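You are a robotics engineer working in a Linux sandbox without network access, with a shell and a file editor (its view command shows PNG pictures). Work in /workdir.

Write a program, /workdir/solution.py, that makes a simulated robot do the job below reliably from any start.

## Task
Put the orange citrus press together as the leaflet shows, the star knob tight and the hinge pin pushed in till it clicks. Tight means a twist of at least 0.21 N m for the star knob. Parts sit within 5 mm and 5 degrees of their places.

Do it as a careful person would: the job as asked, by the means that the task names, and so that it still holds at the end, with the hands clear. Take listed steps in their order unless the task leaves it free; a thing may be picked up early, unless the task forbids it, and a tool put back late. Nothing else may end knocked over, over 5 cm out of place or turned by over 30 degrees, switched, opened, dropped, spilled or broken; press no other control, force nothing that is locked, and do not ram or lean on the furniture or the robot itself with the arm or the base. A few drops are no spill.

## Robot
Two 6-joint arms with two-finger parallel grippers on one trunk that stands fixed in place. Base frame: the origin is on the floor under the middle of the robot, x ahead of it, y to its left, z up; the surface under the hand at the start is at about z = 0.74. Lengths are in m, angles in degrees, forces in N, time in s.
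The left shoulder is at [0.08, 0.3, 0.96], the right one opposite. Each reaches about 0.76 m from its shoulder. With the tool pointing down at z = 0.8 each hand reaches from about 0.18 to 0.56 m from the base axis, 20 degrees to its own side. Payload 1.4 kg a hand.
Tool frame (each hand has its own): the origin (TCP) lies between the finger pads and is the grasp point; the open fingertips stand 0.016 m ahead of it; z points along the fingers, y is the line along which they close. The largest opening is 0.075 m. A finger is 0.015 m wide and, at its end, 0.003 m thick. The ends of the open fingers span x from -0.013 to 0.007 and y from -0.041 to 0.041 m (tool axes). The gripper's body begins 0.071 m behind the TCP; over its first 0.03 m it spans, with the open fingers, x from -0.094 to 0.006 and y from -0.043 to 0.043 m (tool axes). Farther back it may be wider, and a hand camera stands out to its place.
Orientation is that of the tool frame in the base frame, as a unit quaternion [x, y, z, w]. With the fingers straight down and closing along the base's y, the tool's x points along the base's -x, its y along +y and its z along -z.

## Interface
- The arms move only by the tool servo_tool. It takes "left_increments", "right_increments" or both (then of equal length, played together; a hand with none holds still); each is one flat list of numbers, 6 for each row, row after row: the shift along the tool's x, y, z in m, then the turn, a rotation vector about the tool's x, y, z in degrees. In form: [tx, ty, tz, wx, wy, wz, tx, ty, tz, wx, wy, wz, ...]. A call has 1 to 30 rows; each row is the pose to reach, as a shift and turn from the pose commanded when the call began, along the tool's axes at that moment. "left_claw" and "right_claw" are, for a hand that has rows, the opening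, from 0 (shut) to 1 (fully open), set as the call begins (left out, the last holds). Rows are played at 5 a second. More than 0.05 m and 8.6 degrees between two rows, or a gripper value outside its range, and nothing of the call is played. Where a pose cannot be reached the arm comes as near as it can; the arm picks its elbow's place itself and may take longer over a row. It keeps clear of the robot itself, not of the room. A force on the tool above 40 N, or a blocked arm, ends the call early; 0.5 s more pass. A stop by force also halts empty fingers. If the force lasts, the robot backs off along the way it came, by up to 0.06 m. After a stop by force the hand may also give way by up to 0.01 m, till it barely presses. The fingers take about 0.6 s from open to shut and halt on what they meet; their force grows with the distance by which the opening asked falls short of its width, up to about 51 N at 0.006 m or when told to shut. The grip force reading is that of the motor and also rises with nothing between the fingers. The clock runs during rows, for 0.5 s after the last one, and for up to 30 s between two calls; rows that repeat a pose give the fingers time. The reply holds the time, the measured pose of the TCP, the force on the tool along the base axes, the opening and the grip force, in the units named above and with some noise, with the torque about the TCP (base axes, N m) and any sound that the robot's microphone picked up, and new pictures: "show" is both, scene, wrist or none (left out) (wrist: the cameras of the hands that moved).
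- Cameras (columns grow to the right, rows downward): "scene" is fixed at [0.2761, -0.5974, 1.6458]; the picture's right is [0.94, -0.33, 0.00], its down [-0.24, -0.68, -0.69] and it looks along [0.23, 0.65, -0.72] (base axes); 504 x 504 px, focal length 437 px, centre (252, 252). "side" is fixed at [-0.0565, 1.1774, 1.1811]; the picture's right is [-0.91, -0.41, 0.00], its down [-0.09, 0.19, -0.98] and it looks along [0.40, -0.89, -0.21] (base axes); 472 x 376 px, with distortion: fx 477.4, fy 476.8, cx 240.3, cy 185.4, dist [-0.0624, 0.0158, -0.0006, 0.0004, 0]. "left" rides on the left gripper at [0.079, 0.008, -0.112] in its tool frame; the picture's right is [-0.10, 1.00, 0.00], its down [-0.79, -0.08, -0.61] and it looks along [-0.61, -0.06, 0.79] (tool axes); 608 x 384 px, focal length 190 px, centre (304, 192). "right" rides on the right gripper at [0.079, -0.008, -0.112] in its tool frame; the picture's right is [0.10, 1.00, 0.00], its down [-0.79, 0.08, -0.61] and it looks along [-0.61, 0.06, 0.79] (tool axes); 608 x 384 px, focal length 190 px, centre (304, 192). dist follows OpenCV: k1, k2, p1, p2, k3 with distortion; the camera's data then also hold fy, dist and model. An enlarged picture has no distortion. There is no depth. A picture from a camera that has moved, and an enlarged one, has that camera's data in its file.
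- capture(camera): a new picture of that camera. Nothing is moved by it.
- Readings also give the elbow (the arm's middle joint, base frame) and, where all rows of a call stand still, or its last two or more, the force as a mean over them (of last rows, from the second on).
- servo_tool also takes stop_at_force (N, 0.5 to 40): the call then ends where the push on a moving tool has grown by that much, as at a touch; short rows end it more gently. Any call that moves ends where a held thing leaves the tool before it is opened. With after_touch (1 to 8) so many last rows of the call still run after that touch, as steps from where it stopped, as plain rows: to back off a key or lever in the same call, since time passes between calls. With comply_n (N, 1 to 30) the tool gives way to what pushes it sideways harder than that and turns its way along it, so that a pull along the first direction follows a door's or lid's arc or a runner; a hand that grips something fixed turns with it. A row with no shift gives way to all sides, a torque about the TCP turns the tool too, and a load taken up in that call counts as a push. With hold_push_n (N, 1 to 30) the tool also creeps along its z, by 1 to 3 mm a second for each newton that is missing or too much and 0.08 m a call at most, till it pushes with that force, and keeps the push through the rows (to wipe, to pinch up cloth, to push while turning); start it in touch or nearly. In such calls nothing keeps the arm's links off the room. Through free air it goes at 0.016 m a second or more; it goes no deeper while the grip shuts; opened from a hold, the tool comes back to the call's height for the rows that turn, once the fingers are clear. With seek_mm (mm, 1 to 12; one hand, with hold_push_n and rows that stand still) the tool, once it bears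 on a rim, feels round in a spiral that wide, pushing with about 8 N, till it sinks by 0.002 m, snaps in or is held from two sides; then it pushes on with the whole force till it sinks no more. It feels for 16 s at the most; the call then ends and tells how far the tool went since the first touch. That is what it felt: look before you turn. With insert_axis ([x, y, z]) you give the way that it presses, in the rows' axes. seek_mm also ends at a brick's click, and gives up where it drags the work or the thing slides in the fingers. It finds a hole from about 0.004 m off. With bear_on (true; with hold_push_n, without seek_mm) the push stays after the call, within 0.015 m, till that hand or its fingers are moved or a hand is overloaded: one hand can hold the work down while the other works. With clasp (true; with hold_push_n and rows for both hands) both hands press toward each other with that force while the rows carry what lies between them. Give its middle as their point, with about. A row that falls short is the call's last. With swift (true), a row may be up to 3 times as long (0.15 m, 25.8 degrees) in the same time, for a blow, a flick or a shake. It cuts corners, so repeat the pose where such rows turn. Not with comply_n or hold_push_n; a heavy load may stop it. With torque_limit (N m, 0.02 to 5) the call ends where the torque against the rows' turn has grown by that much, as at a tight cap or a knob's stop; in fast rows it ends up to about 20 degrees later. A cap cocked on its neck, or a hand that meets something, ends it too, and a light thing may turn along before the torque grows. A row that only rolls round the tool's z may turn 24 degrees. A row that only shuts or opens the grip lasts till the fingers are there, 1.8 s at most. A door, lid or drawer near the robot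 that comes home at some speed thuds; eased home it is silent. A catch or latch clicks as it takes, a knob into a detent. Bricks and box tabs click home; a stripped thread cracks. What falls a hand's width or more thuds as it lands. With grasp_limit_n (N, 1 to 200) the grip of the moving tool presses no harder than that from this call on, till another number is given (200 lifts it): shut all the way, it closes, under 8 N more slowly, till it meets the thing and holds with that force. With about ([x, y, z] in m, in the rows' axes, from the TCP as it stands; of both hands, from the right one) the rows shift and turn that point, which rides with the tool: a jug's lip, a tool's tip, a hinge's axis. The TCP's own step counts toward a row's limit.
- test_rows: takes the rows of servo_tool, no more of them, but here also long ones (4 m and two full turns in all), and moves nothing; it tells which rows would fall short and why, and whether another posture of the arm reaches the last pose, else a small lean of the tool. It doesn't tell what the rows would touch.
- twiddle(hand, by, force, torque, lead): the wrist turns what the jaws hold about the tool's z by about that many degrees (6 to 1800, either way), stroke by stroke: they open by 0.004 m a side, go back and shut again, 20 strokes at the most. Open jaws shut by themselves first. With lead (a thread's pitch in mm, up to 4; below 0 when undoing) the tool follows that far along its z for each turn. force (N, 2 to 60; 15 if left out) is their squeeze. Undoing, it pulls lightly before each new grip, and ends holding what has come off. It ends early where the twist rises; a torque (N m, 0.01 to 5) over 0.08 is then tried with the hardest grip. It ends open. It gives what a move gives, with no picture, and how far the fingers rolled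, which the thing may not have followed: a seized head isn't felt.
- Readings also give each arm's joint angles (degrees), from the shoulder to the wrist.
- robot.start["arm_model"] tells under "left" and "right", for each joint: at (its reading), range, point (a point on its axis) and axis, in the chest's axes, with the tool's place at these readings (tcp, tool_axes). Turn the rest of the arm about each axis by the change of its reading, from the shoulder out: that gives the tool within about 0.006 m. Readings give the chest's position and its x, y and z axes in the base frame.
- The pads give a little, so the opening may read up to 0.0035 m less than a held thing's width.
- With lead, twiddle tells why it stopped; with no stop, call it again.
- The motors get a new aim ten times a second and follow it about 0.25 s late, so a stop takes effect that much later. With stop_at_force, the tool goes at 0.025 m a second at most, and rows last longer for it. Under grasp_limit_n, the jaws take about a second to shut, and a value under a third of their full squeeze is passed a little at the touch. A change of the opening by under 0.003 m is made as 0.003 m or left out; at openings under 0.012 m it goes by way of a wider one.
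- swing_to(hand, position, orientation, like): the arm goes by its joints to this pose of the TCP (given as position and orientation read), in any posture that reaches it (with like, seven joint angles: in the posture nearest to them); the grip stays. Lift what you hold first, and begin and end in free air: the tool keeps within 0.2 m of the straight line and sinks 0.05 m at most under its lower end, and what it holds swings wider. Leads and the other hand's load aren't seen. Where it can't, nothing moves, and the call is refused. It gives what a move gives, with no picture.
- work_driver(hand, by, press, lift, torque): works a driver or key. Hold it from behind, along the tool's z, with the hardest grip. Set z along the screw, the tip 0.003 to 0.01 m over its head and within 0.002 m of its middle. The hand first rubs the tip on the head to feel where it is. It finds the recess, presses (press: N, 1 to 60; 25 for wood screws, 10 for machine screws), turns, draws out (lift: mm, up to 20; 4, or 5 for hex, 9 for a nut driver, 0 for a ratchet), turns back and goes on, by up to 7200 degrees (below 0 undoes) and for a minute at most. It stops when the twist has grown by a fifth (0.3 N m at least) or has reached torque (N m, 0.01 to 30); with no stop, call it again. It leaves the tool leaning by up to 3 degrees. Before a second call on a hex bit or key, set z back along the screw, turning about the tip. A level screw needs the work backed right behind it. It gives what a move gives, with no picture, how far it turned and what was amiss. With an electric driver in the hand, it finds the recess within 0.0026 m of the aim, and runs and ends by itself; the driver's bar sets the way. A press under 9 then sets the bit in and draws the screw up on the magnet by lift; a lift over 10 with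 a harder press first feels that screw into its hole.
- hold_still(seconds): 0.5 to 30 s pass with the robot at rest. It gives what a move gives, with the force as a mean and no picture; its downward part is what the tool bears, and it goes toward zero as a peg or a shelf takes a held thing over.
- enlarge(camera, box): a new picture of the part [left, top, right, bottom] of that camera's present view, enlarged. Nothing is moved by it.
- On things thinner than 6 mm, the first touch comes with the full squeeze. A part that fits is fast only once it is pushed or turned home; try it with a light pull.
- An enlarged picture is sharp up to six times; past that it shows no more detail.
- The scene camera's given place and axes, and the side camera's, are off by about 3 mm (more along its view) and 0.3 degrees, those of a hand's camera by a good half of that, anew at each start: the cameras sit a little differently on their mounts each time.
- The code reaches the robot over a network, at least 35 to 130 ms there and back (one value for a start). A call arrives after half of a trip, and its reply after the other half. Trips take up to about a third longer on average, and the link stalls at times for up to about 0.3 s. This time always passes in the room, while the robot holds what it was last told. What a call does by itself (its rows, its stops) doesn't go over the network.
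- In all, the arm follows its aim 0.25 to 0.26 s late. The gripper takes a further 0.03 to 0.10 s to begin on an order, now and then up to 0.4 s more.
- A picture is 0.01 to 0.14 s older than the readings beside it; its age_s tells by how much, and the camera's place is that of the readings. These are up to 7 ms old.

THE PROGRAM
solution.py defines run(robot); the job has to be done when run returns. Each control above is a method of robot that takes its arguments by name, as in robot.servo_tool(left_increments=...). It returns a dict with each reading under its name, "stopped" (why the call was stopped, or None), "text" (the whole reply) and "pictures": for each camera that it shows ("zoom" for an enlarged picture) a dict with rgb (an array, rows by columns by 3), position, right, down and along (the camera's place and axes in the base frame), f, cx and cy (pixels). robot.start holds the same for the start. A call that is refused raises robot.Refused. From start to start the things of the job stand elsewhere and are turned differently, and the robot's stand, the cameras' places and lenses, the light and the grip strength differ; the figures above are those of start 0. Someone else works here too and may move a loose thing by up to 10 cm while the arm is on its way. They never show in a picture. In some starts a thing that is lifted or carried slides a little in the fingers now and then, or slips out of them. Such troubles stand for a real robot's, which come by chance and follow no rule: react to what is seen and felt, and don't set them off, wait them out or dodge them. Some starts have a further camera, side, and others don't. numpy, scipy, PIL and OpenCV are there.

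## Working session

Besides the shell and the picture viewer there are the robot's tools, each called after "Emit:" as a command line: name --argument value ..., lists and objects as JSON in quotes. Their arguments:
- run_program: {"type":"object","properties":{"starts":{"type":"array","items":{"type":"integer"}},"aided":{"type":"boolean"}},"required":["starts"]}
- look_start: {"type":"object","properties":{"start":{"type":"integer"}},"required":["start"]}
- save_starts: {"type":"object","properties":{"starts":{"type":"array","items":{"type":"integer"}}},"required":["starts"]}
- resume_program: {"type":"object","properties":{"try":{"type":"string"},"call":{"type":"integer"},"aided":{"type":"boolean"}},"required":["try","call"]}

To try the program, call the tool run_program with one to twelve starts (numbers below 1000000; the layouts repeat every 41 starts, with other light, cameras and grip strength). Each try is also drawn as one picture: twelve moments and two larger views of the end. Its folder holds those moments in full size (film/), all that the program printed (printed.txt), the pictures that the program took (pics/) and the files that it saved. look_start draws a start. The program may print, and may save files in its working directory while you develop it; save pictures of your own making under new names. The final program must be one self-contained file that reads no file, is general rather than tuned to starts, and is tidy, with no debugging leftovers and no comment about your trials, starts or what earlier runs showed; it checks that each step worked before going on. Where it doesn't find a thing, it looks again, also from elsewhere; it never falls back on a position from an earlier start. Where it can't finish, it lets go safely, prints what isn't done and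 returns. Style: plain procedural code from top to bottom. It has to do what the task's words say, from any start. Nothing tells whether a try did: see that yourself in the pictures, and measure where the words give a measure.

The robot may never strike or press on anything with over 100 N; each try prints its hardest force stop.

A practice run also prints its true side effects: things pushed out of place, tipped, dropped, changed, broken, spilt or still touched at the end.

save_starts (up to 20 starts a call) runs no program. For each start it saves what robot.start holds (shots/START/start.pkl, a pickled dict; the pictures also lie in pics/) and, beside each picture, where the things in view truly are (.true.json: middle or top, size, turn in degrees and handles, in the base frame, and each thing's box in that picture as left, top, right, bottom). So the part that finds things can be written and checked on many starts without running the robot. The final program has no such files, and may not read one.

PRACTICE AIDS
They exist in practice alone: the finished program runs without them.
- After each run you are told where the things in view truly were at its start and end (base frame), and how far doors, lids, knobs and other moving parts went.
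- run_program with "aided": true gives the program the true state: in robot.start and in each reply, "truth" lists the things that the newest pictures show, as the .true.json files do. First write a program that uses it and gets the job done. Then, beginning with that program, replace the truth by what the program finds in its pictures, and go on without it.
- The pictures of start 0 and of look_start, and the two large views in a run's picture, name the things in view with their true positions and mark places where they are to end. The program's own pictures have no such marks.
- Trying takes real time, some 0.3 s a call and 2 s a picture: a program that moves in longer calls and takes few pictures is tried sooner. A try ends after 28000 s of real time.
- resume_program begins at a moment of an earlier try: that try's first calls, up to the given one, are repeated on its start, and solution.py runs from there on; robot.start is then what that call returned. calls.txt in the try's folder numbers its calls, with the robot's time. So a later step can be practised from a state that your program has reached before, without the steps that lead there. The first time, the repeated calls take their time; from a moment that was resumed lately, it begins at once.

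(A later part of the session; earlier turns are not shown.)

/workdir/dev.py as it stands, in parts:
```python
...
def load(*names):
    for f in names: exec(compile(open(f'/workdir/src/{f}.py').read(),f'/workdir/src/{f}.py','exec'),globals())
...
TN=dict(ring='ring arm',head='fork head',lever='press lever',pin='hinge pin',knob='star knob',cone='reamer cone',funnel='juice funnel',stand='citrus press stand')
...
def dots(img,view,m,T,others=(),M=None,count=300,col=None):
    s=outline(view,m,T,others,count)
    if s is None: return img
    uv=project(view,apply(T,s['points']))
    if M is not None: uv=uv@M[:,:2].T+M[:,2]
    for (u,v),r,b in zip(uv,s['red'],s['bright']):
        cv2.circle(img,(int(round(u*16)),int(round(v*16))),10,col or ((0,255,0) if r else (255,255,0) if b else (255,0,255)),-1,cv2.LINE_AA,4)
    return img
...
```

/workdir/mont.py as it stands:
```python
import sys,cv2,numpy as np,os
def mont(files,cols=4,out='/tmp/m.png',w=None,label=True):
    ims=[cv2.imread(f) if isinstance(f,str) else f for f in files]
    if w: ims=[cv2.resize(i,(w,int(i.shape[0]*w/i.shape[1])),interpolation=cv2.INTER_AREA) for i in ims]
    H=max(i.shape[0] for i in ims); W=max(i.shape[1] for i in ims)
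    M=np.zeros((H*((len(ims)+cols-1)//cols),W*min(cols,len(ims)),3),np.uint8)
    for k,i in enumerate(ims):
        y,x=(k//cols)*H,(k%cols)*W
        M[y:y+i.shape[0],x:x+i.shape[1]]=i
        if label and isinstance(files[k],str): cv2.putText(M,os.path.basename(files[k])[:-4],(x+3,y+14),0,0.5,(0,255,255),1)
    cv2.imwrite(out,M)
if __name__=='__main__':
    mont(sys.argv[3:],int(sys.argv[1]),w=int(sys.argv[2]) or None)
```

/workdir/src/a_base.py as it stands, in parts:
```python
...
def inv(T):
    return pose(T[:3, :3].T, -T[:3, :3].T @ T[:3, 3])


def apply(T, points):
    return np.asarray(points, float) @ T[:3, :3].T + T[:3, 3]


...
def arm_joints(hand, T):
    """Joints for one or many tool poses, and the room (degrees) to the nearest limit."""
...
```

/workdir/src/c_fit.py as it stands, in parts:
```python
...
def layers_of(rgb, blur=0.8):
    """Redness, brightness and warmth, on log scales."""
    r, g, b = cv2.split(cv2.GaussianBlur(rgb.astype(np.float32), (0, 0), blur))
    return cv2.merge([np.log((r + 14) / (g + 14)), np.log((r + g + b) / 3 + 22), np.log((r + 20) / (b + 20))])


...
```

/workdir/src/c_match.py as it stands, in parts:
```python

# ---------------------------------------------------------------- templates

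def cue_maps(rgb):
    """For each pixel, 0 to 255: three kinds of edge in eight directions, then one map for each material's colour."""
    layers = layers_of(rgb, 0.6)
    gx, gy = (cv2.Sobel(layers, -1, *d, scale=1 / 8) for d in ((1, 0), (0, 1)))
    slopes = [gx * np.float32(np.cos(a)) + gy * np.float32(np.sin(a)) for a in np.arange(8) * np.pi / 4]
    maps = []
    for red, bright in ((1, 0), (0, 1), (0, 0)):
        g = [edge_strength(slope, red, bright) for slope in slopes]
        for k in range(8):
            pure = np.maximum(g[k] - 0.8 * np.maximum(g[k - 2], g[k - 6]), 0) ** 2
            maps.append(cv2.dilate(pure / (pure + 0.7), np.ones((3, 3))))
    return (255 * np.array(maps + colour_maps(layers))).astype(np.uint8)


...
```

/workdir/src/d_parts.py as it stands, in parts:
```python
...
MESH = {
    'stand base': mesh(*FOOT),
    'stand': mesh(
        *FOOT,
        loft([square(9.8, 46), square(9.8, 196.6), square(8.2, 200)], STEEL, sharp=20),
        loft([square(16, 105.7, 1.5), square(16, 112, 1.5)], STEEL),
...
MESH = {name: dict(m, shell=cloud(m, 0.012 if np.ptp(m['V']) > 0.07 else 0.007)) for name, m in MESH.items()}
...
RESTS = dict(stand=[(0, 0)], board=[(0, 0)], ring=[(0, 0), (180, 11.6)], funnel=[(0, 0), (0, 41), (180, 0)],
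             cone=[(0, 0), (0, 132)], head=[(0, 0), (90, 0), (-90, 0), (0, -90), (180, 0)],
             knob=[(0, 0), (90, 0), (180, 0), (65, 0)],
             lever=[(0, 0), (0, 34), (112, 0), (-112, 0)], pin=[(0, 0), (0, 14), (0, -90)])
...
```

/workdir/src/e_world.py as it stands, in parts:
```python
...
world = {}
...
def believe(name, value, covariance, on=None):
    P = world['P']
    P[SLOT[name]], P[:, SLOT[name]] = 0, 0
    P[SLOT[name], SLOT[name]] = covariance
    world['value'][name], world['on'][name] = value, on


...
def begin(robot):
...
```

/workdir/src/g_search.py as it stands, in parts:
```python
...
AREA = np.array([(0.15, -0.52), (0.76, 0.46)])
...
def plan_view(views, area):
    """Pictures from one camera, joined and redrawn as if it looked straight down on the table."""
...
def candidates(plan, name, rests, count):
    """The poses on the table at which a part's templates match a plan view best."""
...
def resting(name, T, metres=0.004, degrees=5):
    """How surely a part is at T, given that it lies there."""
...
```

```bash
cd /workdir; cat > an3.py <<'EOF'
from dev import *
import matplotlib; matplotlib.use('Agg')
EOF
python3 -c "import matplotlib" 2>&1 | tail -1
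cat > an3.py <<'EOF'
from dev import *
from scipy.optimize import least_squares
for s in (0,8,23,35):
    D=pickle.load(open(f'runs/011_start{s}/data.pkl','rb'))
    for rec in D['moves']:
        a=np.array([arm_joints('left',x[0])[0] for x in rec]); q=np.array([arm_joints('left',x[1])[0] for x in rec])
        out=[]
        for j in range(6):
            def sim(p):
                y=q[0,j]; o=[]
                for x in a[:,j]:
                    y=np.clip(y,x+p[1]-p[0],x+p[1]+p[0]); o.append(y)
                return np.array(o)-q[:,j]
            r=min((least_squares(sim,[b,0]) for b in (.05,.2,.5)),key=lambda r:r.cost)
            out.append('%.2f/%.2f/%.2f'%(r.x[0],r.x[1],np.std(r.fun)))
        print(s,q[0].round(0),' '.join(out), 'range',np.std(a,0).round(1))
EOF
python3 an3.py
```

```text
ModuleNotFoundError: No module named 'matplotlib'
0 [-23.  26.  71.  83.   0. -23.] 0.07/-0.02/0.08 0.19/0.02/0.16 0.12/0.05/0.23 0.16/0.04/0.16 0.26/-0.12/0.12 0.22/-0.22/0.11 range [0.4 0.7 1.1 0.8 0.7 0.6]
0 [-34.  74.  14.  80.  -8. -33.] 0.16/0.50/0.20 0.33/-4.85/2.34 0.43/8.80/4.77 0.63/-5.78/2.61 0.46/1.49/0.56 0.34/0.88/0.35 range [0.3 1.8 3.8 2.3 0.8 0.6]
8 [-23.  27.  70.  84.   0. -23.] 0.07/-0.31/0.14 0.22/-0.34/0.18 0.19/0.48/0.30 0.26/0.03/0.19 0.21/-0.35/0.11 0.26/-0.49/0.15 range [0.4 0.7 1.1 0.9 0.7 0.6]
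8 [-34.  73.  15.  80.  -8. -33.] 0.10/-0.54/0.16 0.13/-2.64/2.01 -3.81/9.69/4.25 -3.47/0.18/2.19 0.36/-1.22/0.31 0.28/0.20/0.10 range [0.3 1.8 3.8 2.3 0.8 0.6]
23 [-24.  25.  71.  83.   0. -23.] 0.05/0.04/0.06 0.19/0.10/0.12 0.16/-0.04/0.22 0.24/0.08/0.16 0.24/-0.14/0.11 0.34/-0.14/0.12 range [0.4 0.7 1.1 0.8 0.7 0.6]
23 [-34.  71.  19.  78.  -8. -33.] 0.08/-0.33/0.11 0.97/-3.58/1.76 1.56/7.82/3.81 0.98/-4.59/2.11 0.29/-0.98/0.26 0.37/0.29/0.14 range [0.3 2.1 4.2 2.5 0.8 0.6]
35 [-23.  25.  72.  83.   0. -23.] 0.09/-0.14/0.08 0.14/0.27/0.13 0.13/-0.39/0.21 0.19/0.14/0.14 0.32/-0.21/0.12 0.28/-0.33/0.10 range [0.4 0.6 1.  0.8 0.7 0.6]
35 [-34.  72.  17.  78.  -8. -33.] 0.15/0.28/0.15 0.94/-3.93/2.37 1.86/8.51/5.05 1.30/-5.19/2.78 0.52/1.22/0.52 0.43/0.82/0.31 range [0.3 1.9 3.9 2.4 0.8 0.6]
```

```bash
cd /workdir; cat > an3.py <<'EOF'
from dev import *
np.set_printoptions(precision=2,suppress=True,linewidth=200)
D=pickle.load(open(f'runs/011_start23/data.pkl','rb')); rec=D['moves'][0]
a=np.array([arm_joints('left',x[0])[0] for x in rec]); q=np.array([arm_joints('left',x[1])[0] for x in rec])
for k in range(1,22): print(1+(k-1)%2,(a[k]-a[k-1])[:4],(a[k]-q[k])[:4],(1000*(rec[k][0]-rec[k][1])[:3,3]).round(1))
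X=[];E=[];N=[]
for s in (0,2,8,12,16,20,23,30,31,34,35):
    rec=pickle.load(open(f'runs/011_start{s}/data.pkl','rb'))['moves'][0]
    a=np.array([arm_joints('left',x[0])[0] for x in rec]); q=np.array([arm_joints('left',x[1])[0] for x in rec])
    e=a-q; X.append(np.diff(a,axis=0)); E.append(e[1:]-e[1:].mean(0)); 
    N.append(np.std([1000*(r[0]-r[1])[:3,3] for r in rec],0))
print(np.array(N).mean(0))
X=np.array(X);E=np.array(E)
for par in (0,1):
  for j in range(6):
    x=X[:,par::2,j].ravel(); e=E[:,par::2,j].ravel(); b=np.digitize(x,[-1.2,-.6,-.25,0,.25,.6,1.2])
    print(par+1,j,' '.join('%5.2f±%.2f'%(e[b==k].mean(),e[b==k].std()) if (b==k).any() else '    -     ' for k in range(8)))
EOF
python3 an3.py
```

```text
1 [0. 0. 0. 0.] [-0.1  -0.06  0.02 -0.12] [ 0.2 -0.6  0.1]
2 [-0.19 -0.06  0.23 -0.29] [-0.05 -0.09  0.16 -0.23] [ 0.2 -0.4 -0.2]
1 [ 0.69  1.   -1.46  0.84] [ 0.01 -0.18  0.25 -0.11] [-0.7 -0.4  0.1]
2 [-0.2  -0.38  0.49 -0.22] [-0.17 -0.38  0.27 -0.2 ] [-0.6 -0.4  1. ]
1 [-0.94  0.41 -0.84  0.8 ] [-0.07  0.01 -0.07  0.18] [-0.4  0.3  0.2]
2 [ 0.55 -0.93  1.81 -0.85] [ 0.15 -0.11  0.04 -0.14] [ 0.2 -0.1  0.5]
1 [ 0.04 -0.02 -0.09 -0.11] [ 0.04 -0.26  0.26 -0.32] [ 0.  -0.2  0.4]
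2 [ 0.36  0.24 -0.41 -0.35] [ 0.03 -0.07  0.15 -0.47] [ 0.9 -1.1 -0.3]
1 [-0.6  -0.44  0.66  0.11] [ 0.07 -0.33  0.33 -0.38] [0.3 0.3 0.4]
2 [ 0.12  0.07 -0.15  0.03] [-0.   -0.23  0.29 -0.3 ] [-0.2 -0.2  0.1]
1 [-0.6  -0.28  1.   -0.71] [-0.06 -0.39  0.36 -0.56] [ 0.5 -0.7  0.5]
2 [ 1.67  0.29 -0.1  -0.13] [ 0.14  0.08 -0.35  0.09] [ 0.6 -0.6  1.1]
1 [-0.35  0.03 -0.45  0.35] [-0.07  0.06 -0.25  0.15] [-0.1 -1.   0.8]
2 [ 0.23  0.99 -1.57  0.87] [ 0.01  0.13 -0.27  0.23] [-0.2 -0.7  0.5]
1 [-1.51 -0.3  -0.29  0.82] [-0.12 -0.07 -0.2   0.24] [-0.3  0.   1.2]
2 [ 0.3  -0.26  0.47 -0.46] [-0.05 -0.44  0.67 -0.5 ] [-0.7 -0.1 -0.3]
1 [ 0.21 -0.77  1.01 -1.25] [-0.03 -0.17 -0.02 -0.15] [ 0.5 -0.3  0.9]
2 [ 1.05  1.87 -1.98  1.2 ] [-0.06  0.15 -0.3   0.22] [-0.3 -1.2  0.6]
1 [-0.32 -0.6   0.68 -0.27] [-0.14 -0.25 -0.15  0.08] [-0.3 -0.8  2. ]
2 [-0.44 -0.79  1.22 -1.36] [-0.21 -0.29  0.12 -0.37] [ 0.3 -1.4  0.9]
1 [ 0.16  1.73 -3.14  3.35] [ 0.06  0.18 -0.27  0.22] [ 0.  -0.5  0.2]
[0.56 0.55 0.61]
1 0 -0.11±0.10 -0.07±0.09 -0.08±0.08  0.02±0.08  0.01±0.12     -       0.09±0.10     -     
1 1     -      -0.14±0.15 -0.14±0.16 -0.14±0.12  0.06±0.16  0.20±0.13  0.16±0.15  0.21±0.08
1 2 -0.13±0.24 -0.18±0.24 -0.07±0.26  0.12±0.14  0.00±0.19  0.14±0.28  0.14±0.22  0.12±0.29
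1 3 -0.19±0.18 -0.34±0.21 -0.08±0.19 -0.06±0.18 -0.03±0.15  0.02±0.16  0.23±0.18  0.24±0.15
1 4 -0.26±0.11 -0.30±0.11 -0.07±0.13  0.03±0.14 -0.12±0.11     -       0.26±0.14     -     
1 5 -0.32±0.15 -0.31±0.15 -0.12±0.12 -0.06±0.11  0.06±0.22     -       0.37±0.13  0.29±0.14
2 0     -      -0.01±0.09 -0.03±0.08 -0.04±0.11  0.04±0.07  0.08±0.07  0.05±0.07  0.06±0.07
2 1 -0.06±0.15 -0.15±0.17 -0.18±0.13  0.00±0.12 -0.06±0.09  0.05±0.17  0.25±0.19  0.27±0.18
2 2 -0.23±0.28     -       0.10±0.14 -0.05±0.21  0.14±0.19  0.21±0.24  0.12±0.25  0.08±0.25
2 3 -0.19±0.20 -0.12±0.19 -0.19±0.16 -0.08±0.19 -0.03±0.10  0.17±0.12  0.27±0.19  0.28±0.24
2 4 -0.27±0.08     -      -0.12±0.12 -0.07±0.09 -0.06±0.13  0.11±0.16  0.23±0.11  0.29±0.13
2 5     -      -0.18±0.12 -0.23±0.09 -0.05±0.19 -0.00±0.13  0.12±0.16     -       0.28±0.16
```

```bash
cd /workdir; cat > /tmp/v.py <<'EOF'
import sys; sys.path.insert(0,'/workdir')
from dev import *
ims=[]
for s in (0,16,30,35):
    D=pickle.load(open(f'runs/011_start{s}/data.pkl','rb')); P=D['pics']
    print(s,{k:(P[k]['rgb'].shape[:2],round(P[k]['f'])) for k in ('native','area','board','left','knob')})
    ims+=[P[k]['rgb'][...,::-1].copy() for k in ('area','board')]
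mont(ims,4,w=400)
EOF
python3 /tmp/v.py
```

```text
0 {'native': ((504, 504), 437), 'area': ((504, 504), 543), 'board': ((504, 504), 909), 'left': ((384, 608), 190), 'knob': ((504, 504), 2620)}
16 {'native': ((504, 504), 474), 'area': ((504, 504), 594), 'board': ((504, 504), 986), 'left': ((384, 608), 190), 'knob': ((504, 504), 2841)}
30 {'native': ((504, 504), 431), 'area': ((504, 504), 473), 'board': ((504, 504), 852), 'left': ((384, 608), 190), 'knob': ((504, 504), 2586)}
35 {'native': ((504, 504), 451), 'area': ((504, 504), 680), 'board': ((504, 504), 1067), 'left': ((384, 608), 190), 'knob': ((504, 504), 2706)}
```

View /tmp/m.png

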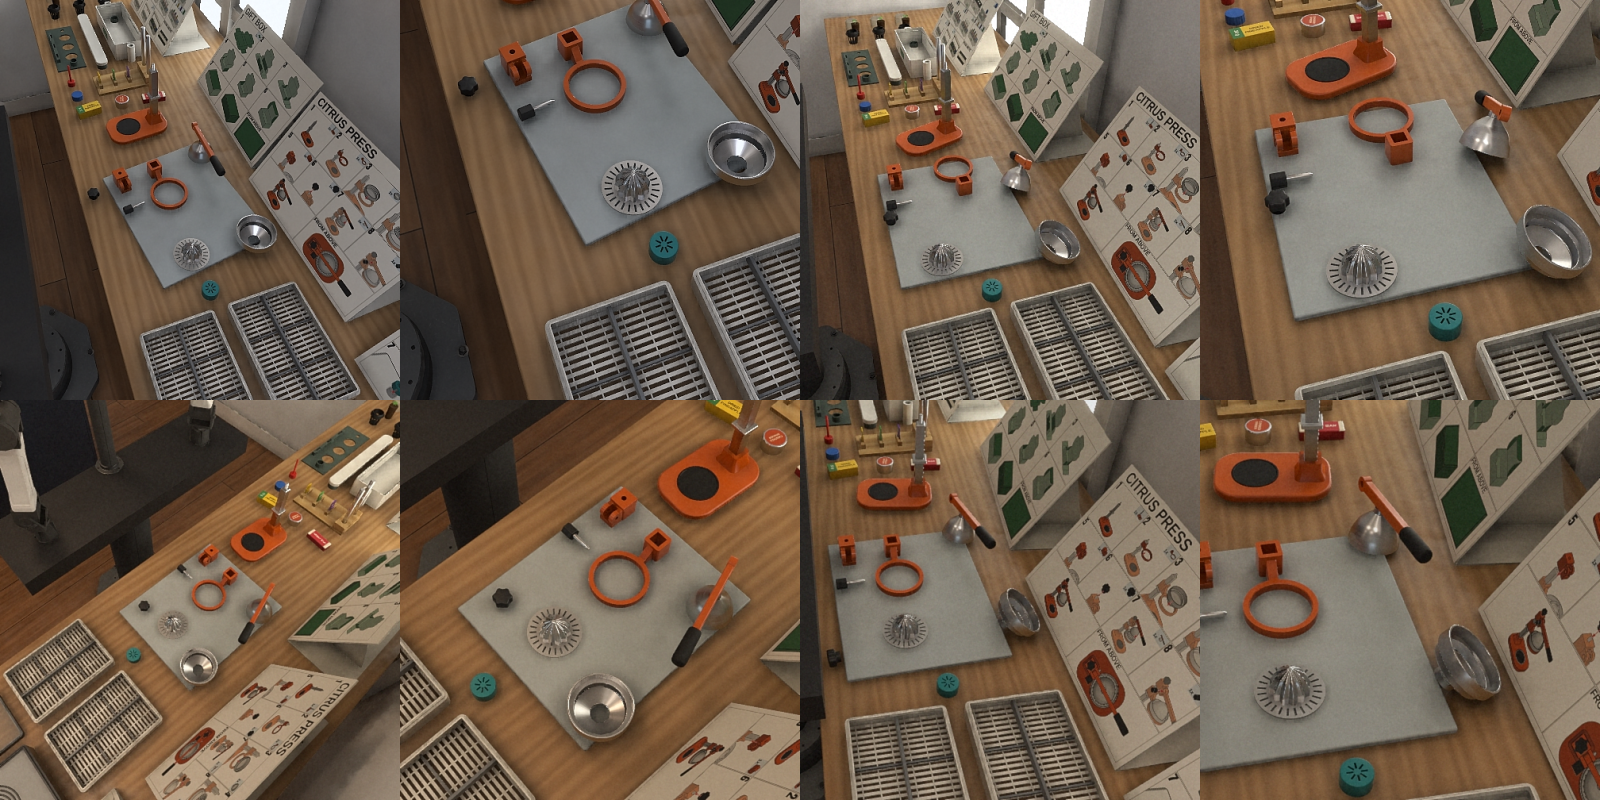

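```bash
cd /workdir; cat > tsearch2.py <<'EOF'
from dev import *
load('e_world','f_look','g_search','h_plan'); from dev import *
Tr=pickle.load(open('truth.pkl','rb')); TN['board']='parts board'
class R: pass
def cen(n):
    V=MESH[n]['V']; lo=V.min(0)
    if n in('stand','cone'): lo[2]=0
    return (V.max(0)+lo)/2
def setup(s):
    D=pickle.load(open(f'runs/011_start{s}/data.pkl','rb')); r=R(); r.start=D['start']; begin(r)
    world['joints'].update(D['joints'])
    V={k:dict(v,layers=layers_of(v['rgb'])) for k,v in D['pics'].items() if k!='native'}
    tr={**Tr[s],**{t['name']:t for t in D['start']['truth']},**D['truth']}
    return V,tr
if __name__=='__main__':
  ims=[]
  for s in map(int,sys.argv[1:]):
    V,tr=setup(s); views=[V['area'],V['board']]
    plan=plan_view(views,AREA); out=[]
    for n in ('board','stand','ring','lever','head','funnel','cone','pin','knob'):
        t=time.time(); C=candidates(plan,n,RESTS[n][:3 if n=='knob' else 2],8)
        tt=tr.get(TN[n])
        if not tt: continue
        e=[1000*np.linalg.norm(apply(T,cen(n))-tt['centre']) for T in C]
        k=next((k for k,x in enumerate(e) if x<18),None)
        out.append(f"{n}:{k}/{min(e):.0f}({time.time()-t:.0f})")
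        if k is not None: believe(n,C[k],resting(n,C[k]))
        if n in V and (k is None or n=='lever' and s in (2,16,34)):
            T=C[int(np.argmin(e))]; ims.append(dots(V[n]['rgb'][...,::-1].copy(),V[n],MESH[n],inv(V[n]['camera'])@T))
    print(s,' '.join(out),flush=True)
  if ims: mont(ims[:12],4,w=400)
EOF
python3 tsearch2.py 0 2 3 8 12 16 20 23 30 31 34 35
```

```text
0 stand:0/6(0) ring:0/5(1) lever:0/6(1) head:0/6(0) funnel:None/200(0) cone:None/173(0) pin:0/7(0) knob:0/12(0)
2 board:0/8(1) stand:0/10(0) ring:0/11(0) lever:None/45(1) head:0/8(0) funnel:None/308(0) cone:None/272(0) pin:0/8(0) knob:0/15(0)
3 board:0/9(1) stand:0/9(0) ring:0/7(0) lever:0/5(1) head:0/8(0) funnel:0/8(0) cone:5/7(0) pin:0/9(0) knob:0/6(0)
8 board:0/4(1) stand:0/8(0) ring:0/8(0) lever:0/2(1) head:0/5(0) funnel:2/3(0) cone:None/128(0) pin:0/7(0) knob:0/4(0)
12 board:0/6(1) stand:0/4(0) ring:0/4(0) lever:0/1(1) head:0/3(0) funnel:5/4(0) cone:None/270(0) pin:0/5(0) knob:0/10(0)
16 board:0/8(1) stand:0/15(0) ring:0/10(0) lever:None/42(1) head:0/11(0) funnel:None/211(0) cone:None/207(0) pin:0/10(0) knob:0/7(0)
20 board:0/5(1) stand:0/6(0) ring:0/6(0) lever:0/5(1) head:0/4(0) funnel:None/195(0) cone:None/191(0) pin:0/4(0) knob:0/3(0)
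23 board:0/5(1) stand:0/8(0) ring:0/6(0) lever:0/6(1) head:0/3(0) funnel:7/6(0) cone:5/3(0) pin:0/5(0) knob:0/12(0)
30 board:0/6(1) stand:0/8(0) ring:0/7(0) lever:0/7(1) head:0/5(0) funnel:2/3(0) cone:None/242(0) pin:0/6(0) knob:0/3(0)
31 board:0/9(1) stand:0/11(0) ring:0/6(0) lever:0/11(1) head:0/8(0) funnel:None/158(0) cone:None/20(0) pin:0/9(0) knob:0/17(0)
34 board:0/3(1) stand:0/6(0) ring:0/4(0) lever:None/22(1) head:0/3(0) funnel:None/206(0) cone:None/172(0) pin:0/6(0) knob:0/8(0)
35 board:0/1(1) stand:0/3(0) ring:0/4(1) lever:0/3(1) head:0/4(0) funnel:None/227(0) cone:None/198(0) pin:0/4(0) knob:0/7(0)
```

View /tmp/m.png

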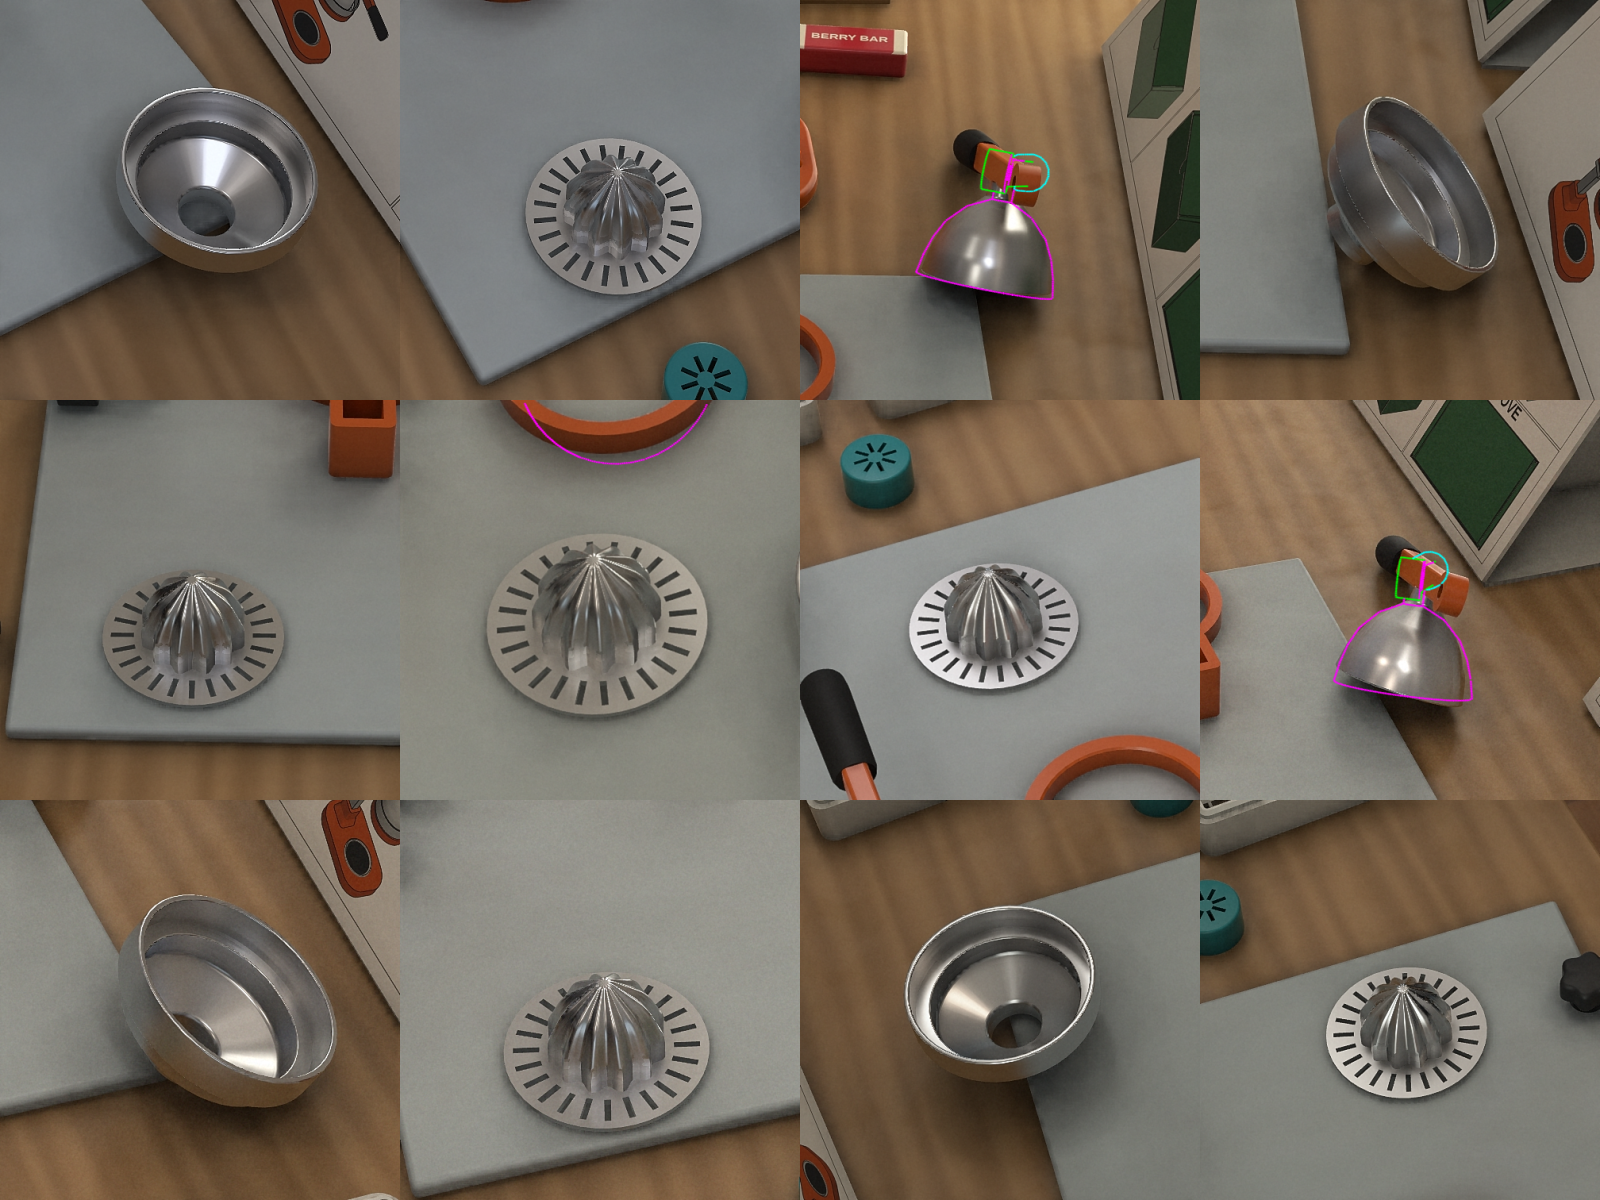

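```bash
cd /workdir; python3 - <<'EOF'
import pickle
Tr=pickle.load(open('truth.pkl','rb'))
for n in ('juice funnel','press lever','star knob','reamer cone','ring arm','fork head','hinge pin'):
    print(n,[(s,round(Tr[s][n].get('tilt',0)),round(1000*(Tr[s][n]['centre'][2]-.74))) for s in Tr if n in Tr[s] and abs(Tr[s][n].get('tilt',0))>1.5])
print(Tr[2]['press lever'])
EOF
```

```text
juice funnel [(2, 41, 29), (5, 42, 29), (7, 42, 29), (11, 20, 29), (13, 42, 29), (15, 42, 29), (16, 25, 29), (17, 41, 29), (19, 41, 29), (21, 41, 29), (28, 41, 29), (31, 42, 29), (32, 42, 29), (33, 42, 29), (35, 42, 29), (36, 42, 29)]
press lever [(2, 29, 33), (16, 34, 35), (24, 10, 46), (28, 10, 45), (32, 12, 45), (34, 32, 35), (35, 10, 46), (37, 33, 35)]
star knob [(12, 90, 14), (23, 90, 14), (31, 180, 11), (34, 65, 14), (35, 90, 14)]
reamer cone []
ring arm []
fork head [(0, 90, 27), (1, 90, 27), (2, 90, 27), (3, 90, 27), (4, 90, 27), (5, 90, 27), (6, 90, 27), (7, 90, 27), (8, 90, 27), (9, 90, 27), (10, 90, 27), (11, 90, 27), (12, 90, 27), (13, 90, 27), (14, 90, 27), (15, 90, 27), (16, 90, 27), (17, 90, 27), (18, 90, 27), (19, 90, 27), (20, 90, 27), (21, 90, 27), (22, 90, 27), (23, 90, 27), (24, 90, 27), (25, 90, 27), (26, 90, 27), (27, 90, 27), (28, 90, 27), (29, 90, 27), (30, 90, 27), (31, 90, 27), (32, 90, 27), (33, 90, 27), (34, 90, 27), (35, 90, 27), (36, 90, 27), (37, 90, 27), (38, 90, 27), (39, 90, 27)]
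hinge pin [(0, 90, 19), (1, 90, 19), (2, 90, 19), (3, 90, 19), (4, 90, 19), (5, 90, 19), (6, 90, 19), (7, 90, 19), (8, 90, 19), (9, 90, 19), (10, 90, 19), (11, 90, 19), (12, 90, 19), (13, 90, 19), (14, 90, 19), (15, 90, 19), (16, 90, 19), (17, 90, 19), (18, 90, 19), (19, 90, 19), (20, 90, 19), (21, 90, 19), (22, 90, 19), (23, 90, 19), (24, 90, 19), (25, 90, 19), (26, 90, 19), (27, 90, 19), (28, 90, 19), (29, 90, 19), (30, 90, 19), (31, 90, 19), (32, 90, 19), (33, 90, 19), (34, 90, 19), (35, 90, 19), (36, 90, 19), (37, 90, 19), (38, 90, 19), (39, 90, 19)]
{'name': 'press lever', 'centre': [0.579, 0.193, 0.773], 'size': [0.201, 0.075, 0.073], 'yaw': 90.0, 'tilt': 29, 'foot_top_z': [0.689, 0.858], 'box': [262, 198, 339, 244]}
```

```bash
cd /workdir; python3 - <<'EOF'
import re
p='src/c_match.py'; s=open(p).read()
s=s.replace('''    """For each pixel, 0 to 255: three kinds of edge in eight directions, then one map for each material's colour."""''',
'''    """For each pixel, 0 to 255: three kinds of edge in eight directions, then one map for each material's colour.

    An edge counts for less where the picture is full of its kind."""''')
s=s.replace('''            maps.append(cv2.dilate(pure / (pure + 0.7), np.ones((3, 3))))
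''','''            edge = cv2.dilate(pure / (pure + 0.7), np.ones((3, 3)))
            maps.append(np.clip(edge - CLUT * cv2.blur(edge, (CLW, CLW)) + 0.25, 0, 1))
''')
s=s.replace("# ---------------------------------------------------------------- templates\n","# ---------------------------------------------------------------- templates\nCLUT, CLW = 1.0, 31\n")
open(p,'w').write(s)
EOF
cat > /tmp/t.py <<'EOF'
import sys; sys.path.insert(0,'/workdir')
from tsearch2 import *
import dev
RESTS['funnel']=[(0,0),(0,41),(0,22)]
for clut,clw in ((1,31),(1,51),(1.3,41)):
  dev.CLUT,dev.CLW=clut,clw; out={}
  for s in (0,2,3,8,12,16,20,23,30,31,34,35):
    V,tr=setup(s); plan=plan_view([V['area'],V['board']],AREA)
    for n in ('board','stand','ring','lever','head','funnel','cone','pin','knob'):
        C=candidates(plan,n,RESTS[n][:3 if n in('knob','funnel') else 2],8); tt=tr.get(TN[n])
        if not tt: continue
        e=[1000*np.linalg.norm(apply(T,cen(n))-tt['centre']) for T in C]
        k=next((k for k,x in enumerate(e) if x<20),None); out.setdefault(n,[]).append('-' if k is None else str(k))
        if k is not None: believe(n,C[k],resting(n,C[k]))
  print(clut,clw,{n:''.join(v) for n,v in out.items()},flush=True)
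EOF
python3 /tmp/t.py
```

```text
1 31 {'stand': '000000000000', 'ring': '000000000000', 'lever': '0-000-0000-0', 'head': '000000000000', 'funnel': '00000-000-01', 'cone': '001030100300', 'pin': '000000000000', 'knob': '000000000000', 'board': '00000000000'}
1 51 {'stand': '000000000000', 'ring': '000000000000', 'lever': '0-000-0000-0', 'head': '000000000000', 'funnel': '00000-100-03', 'cone': '000010001600', 'pin': '000000000000', 'knob': '000000000000', 'board': '00000000000'}
1.3 41 {'stand': '000000000000', 'ring': '000000000000', 'lever': '0-000-0000-0', 'head': '000000000000', 'funnel': '00000-100-1-', 'cone': '301030300400', 'pin': '000000000000', 'knob': '000000010000', 'board': '00000000000'}
```

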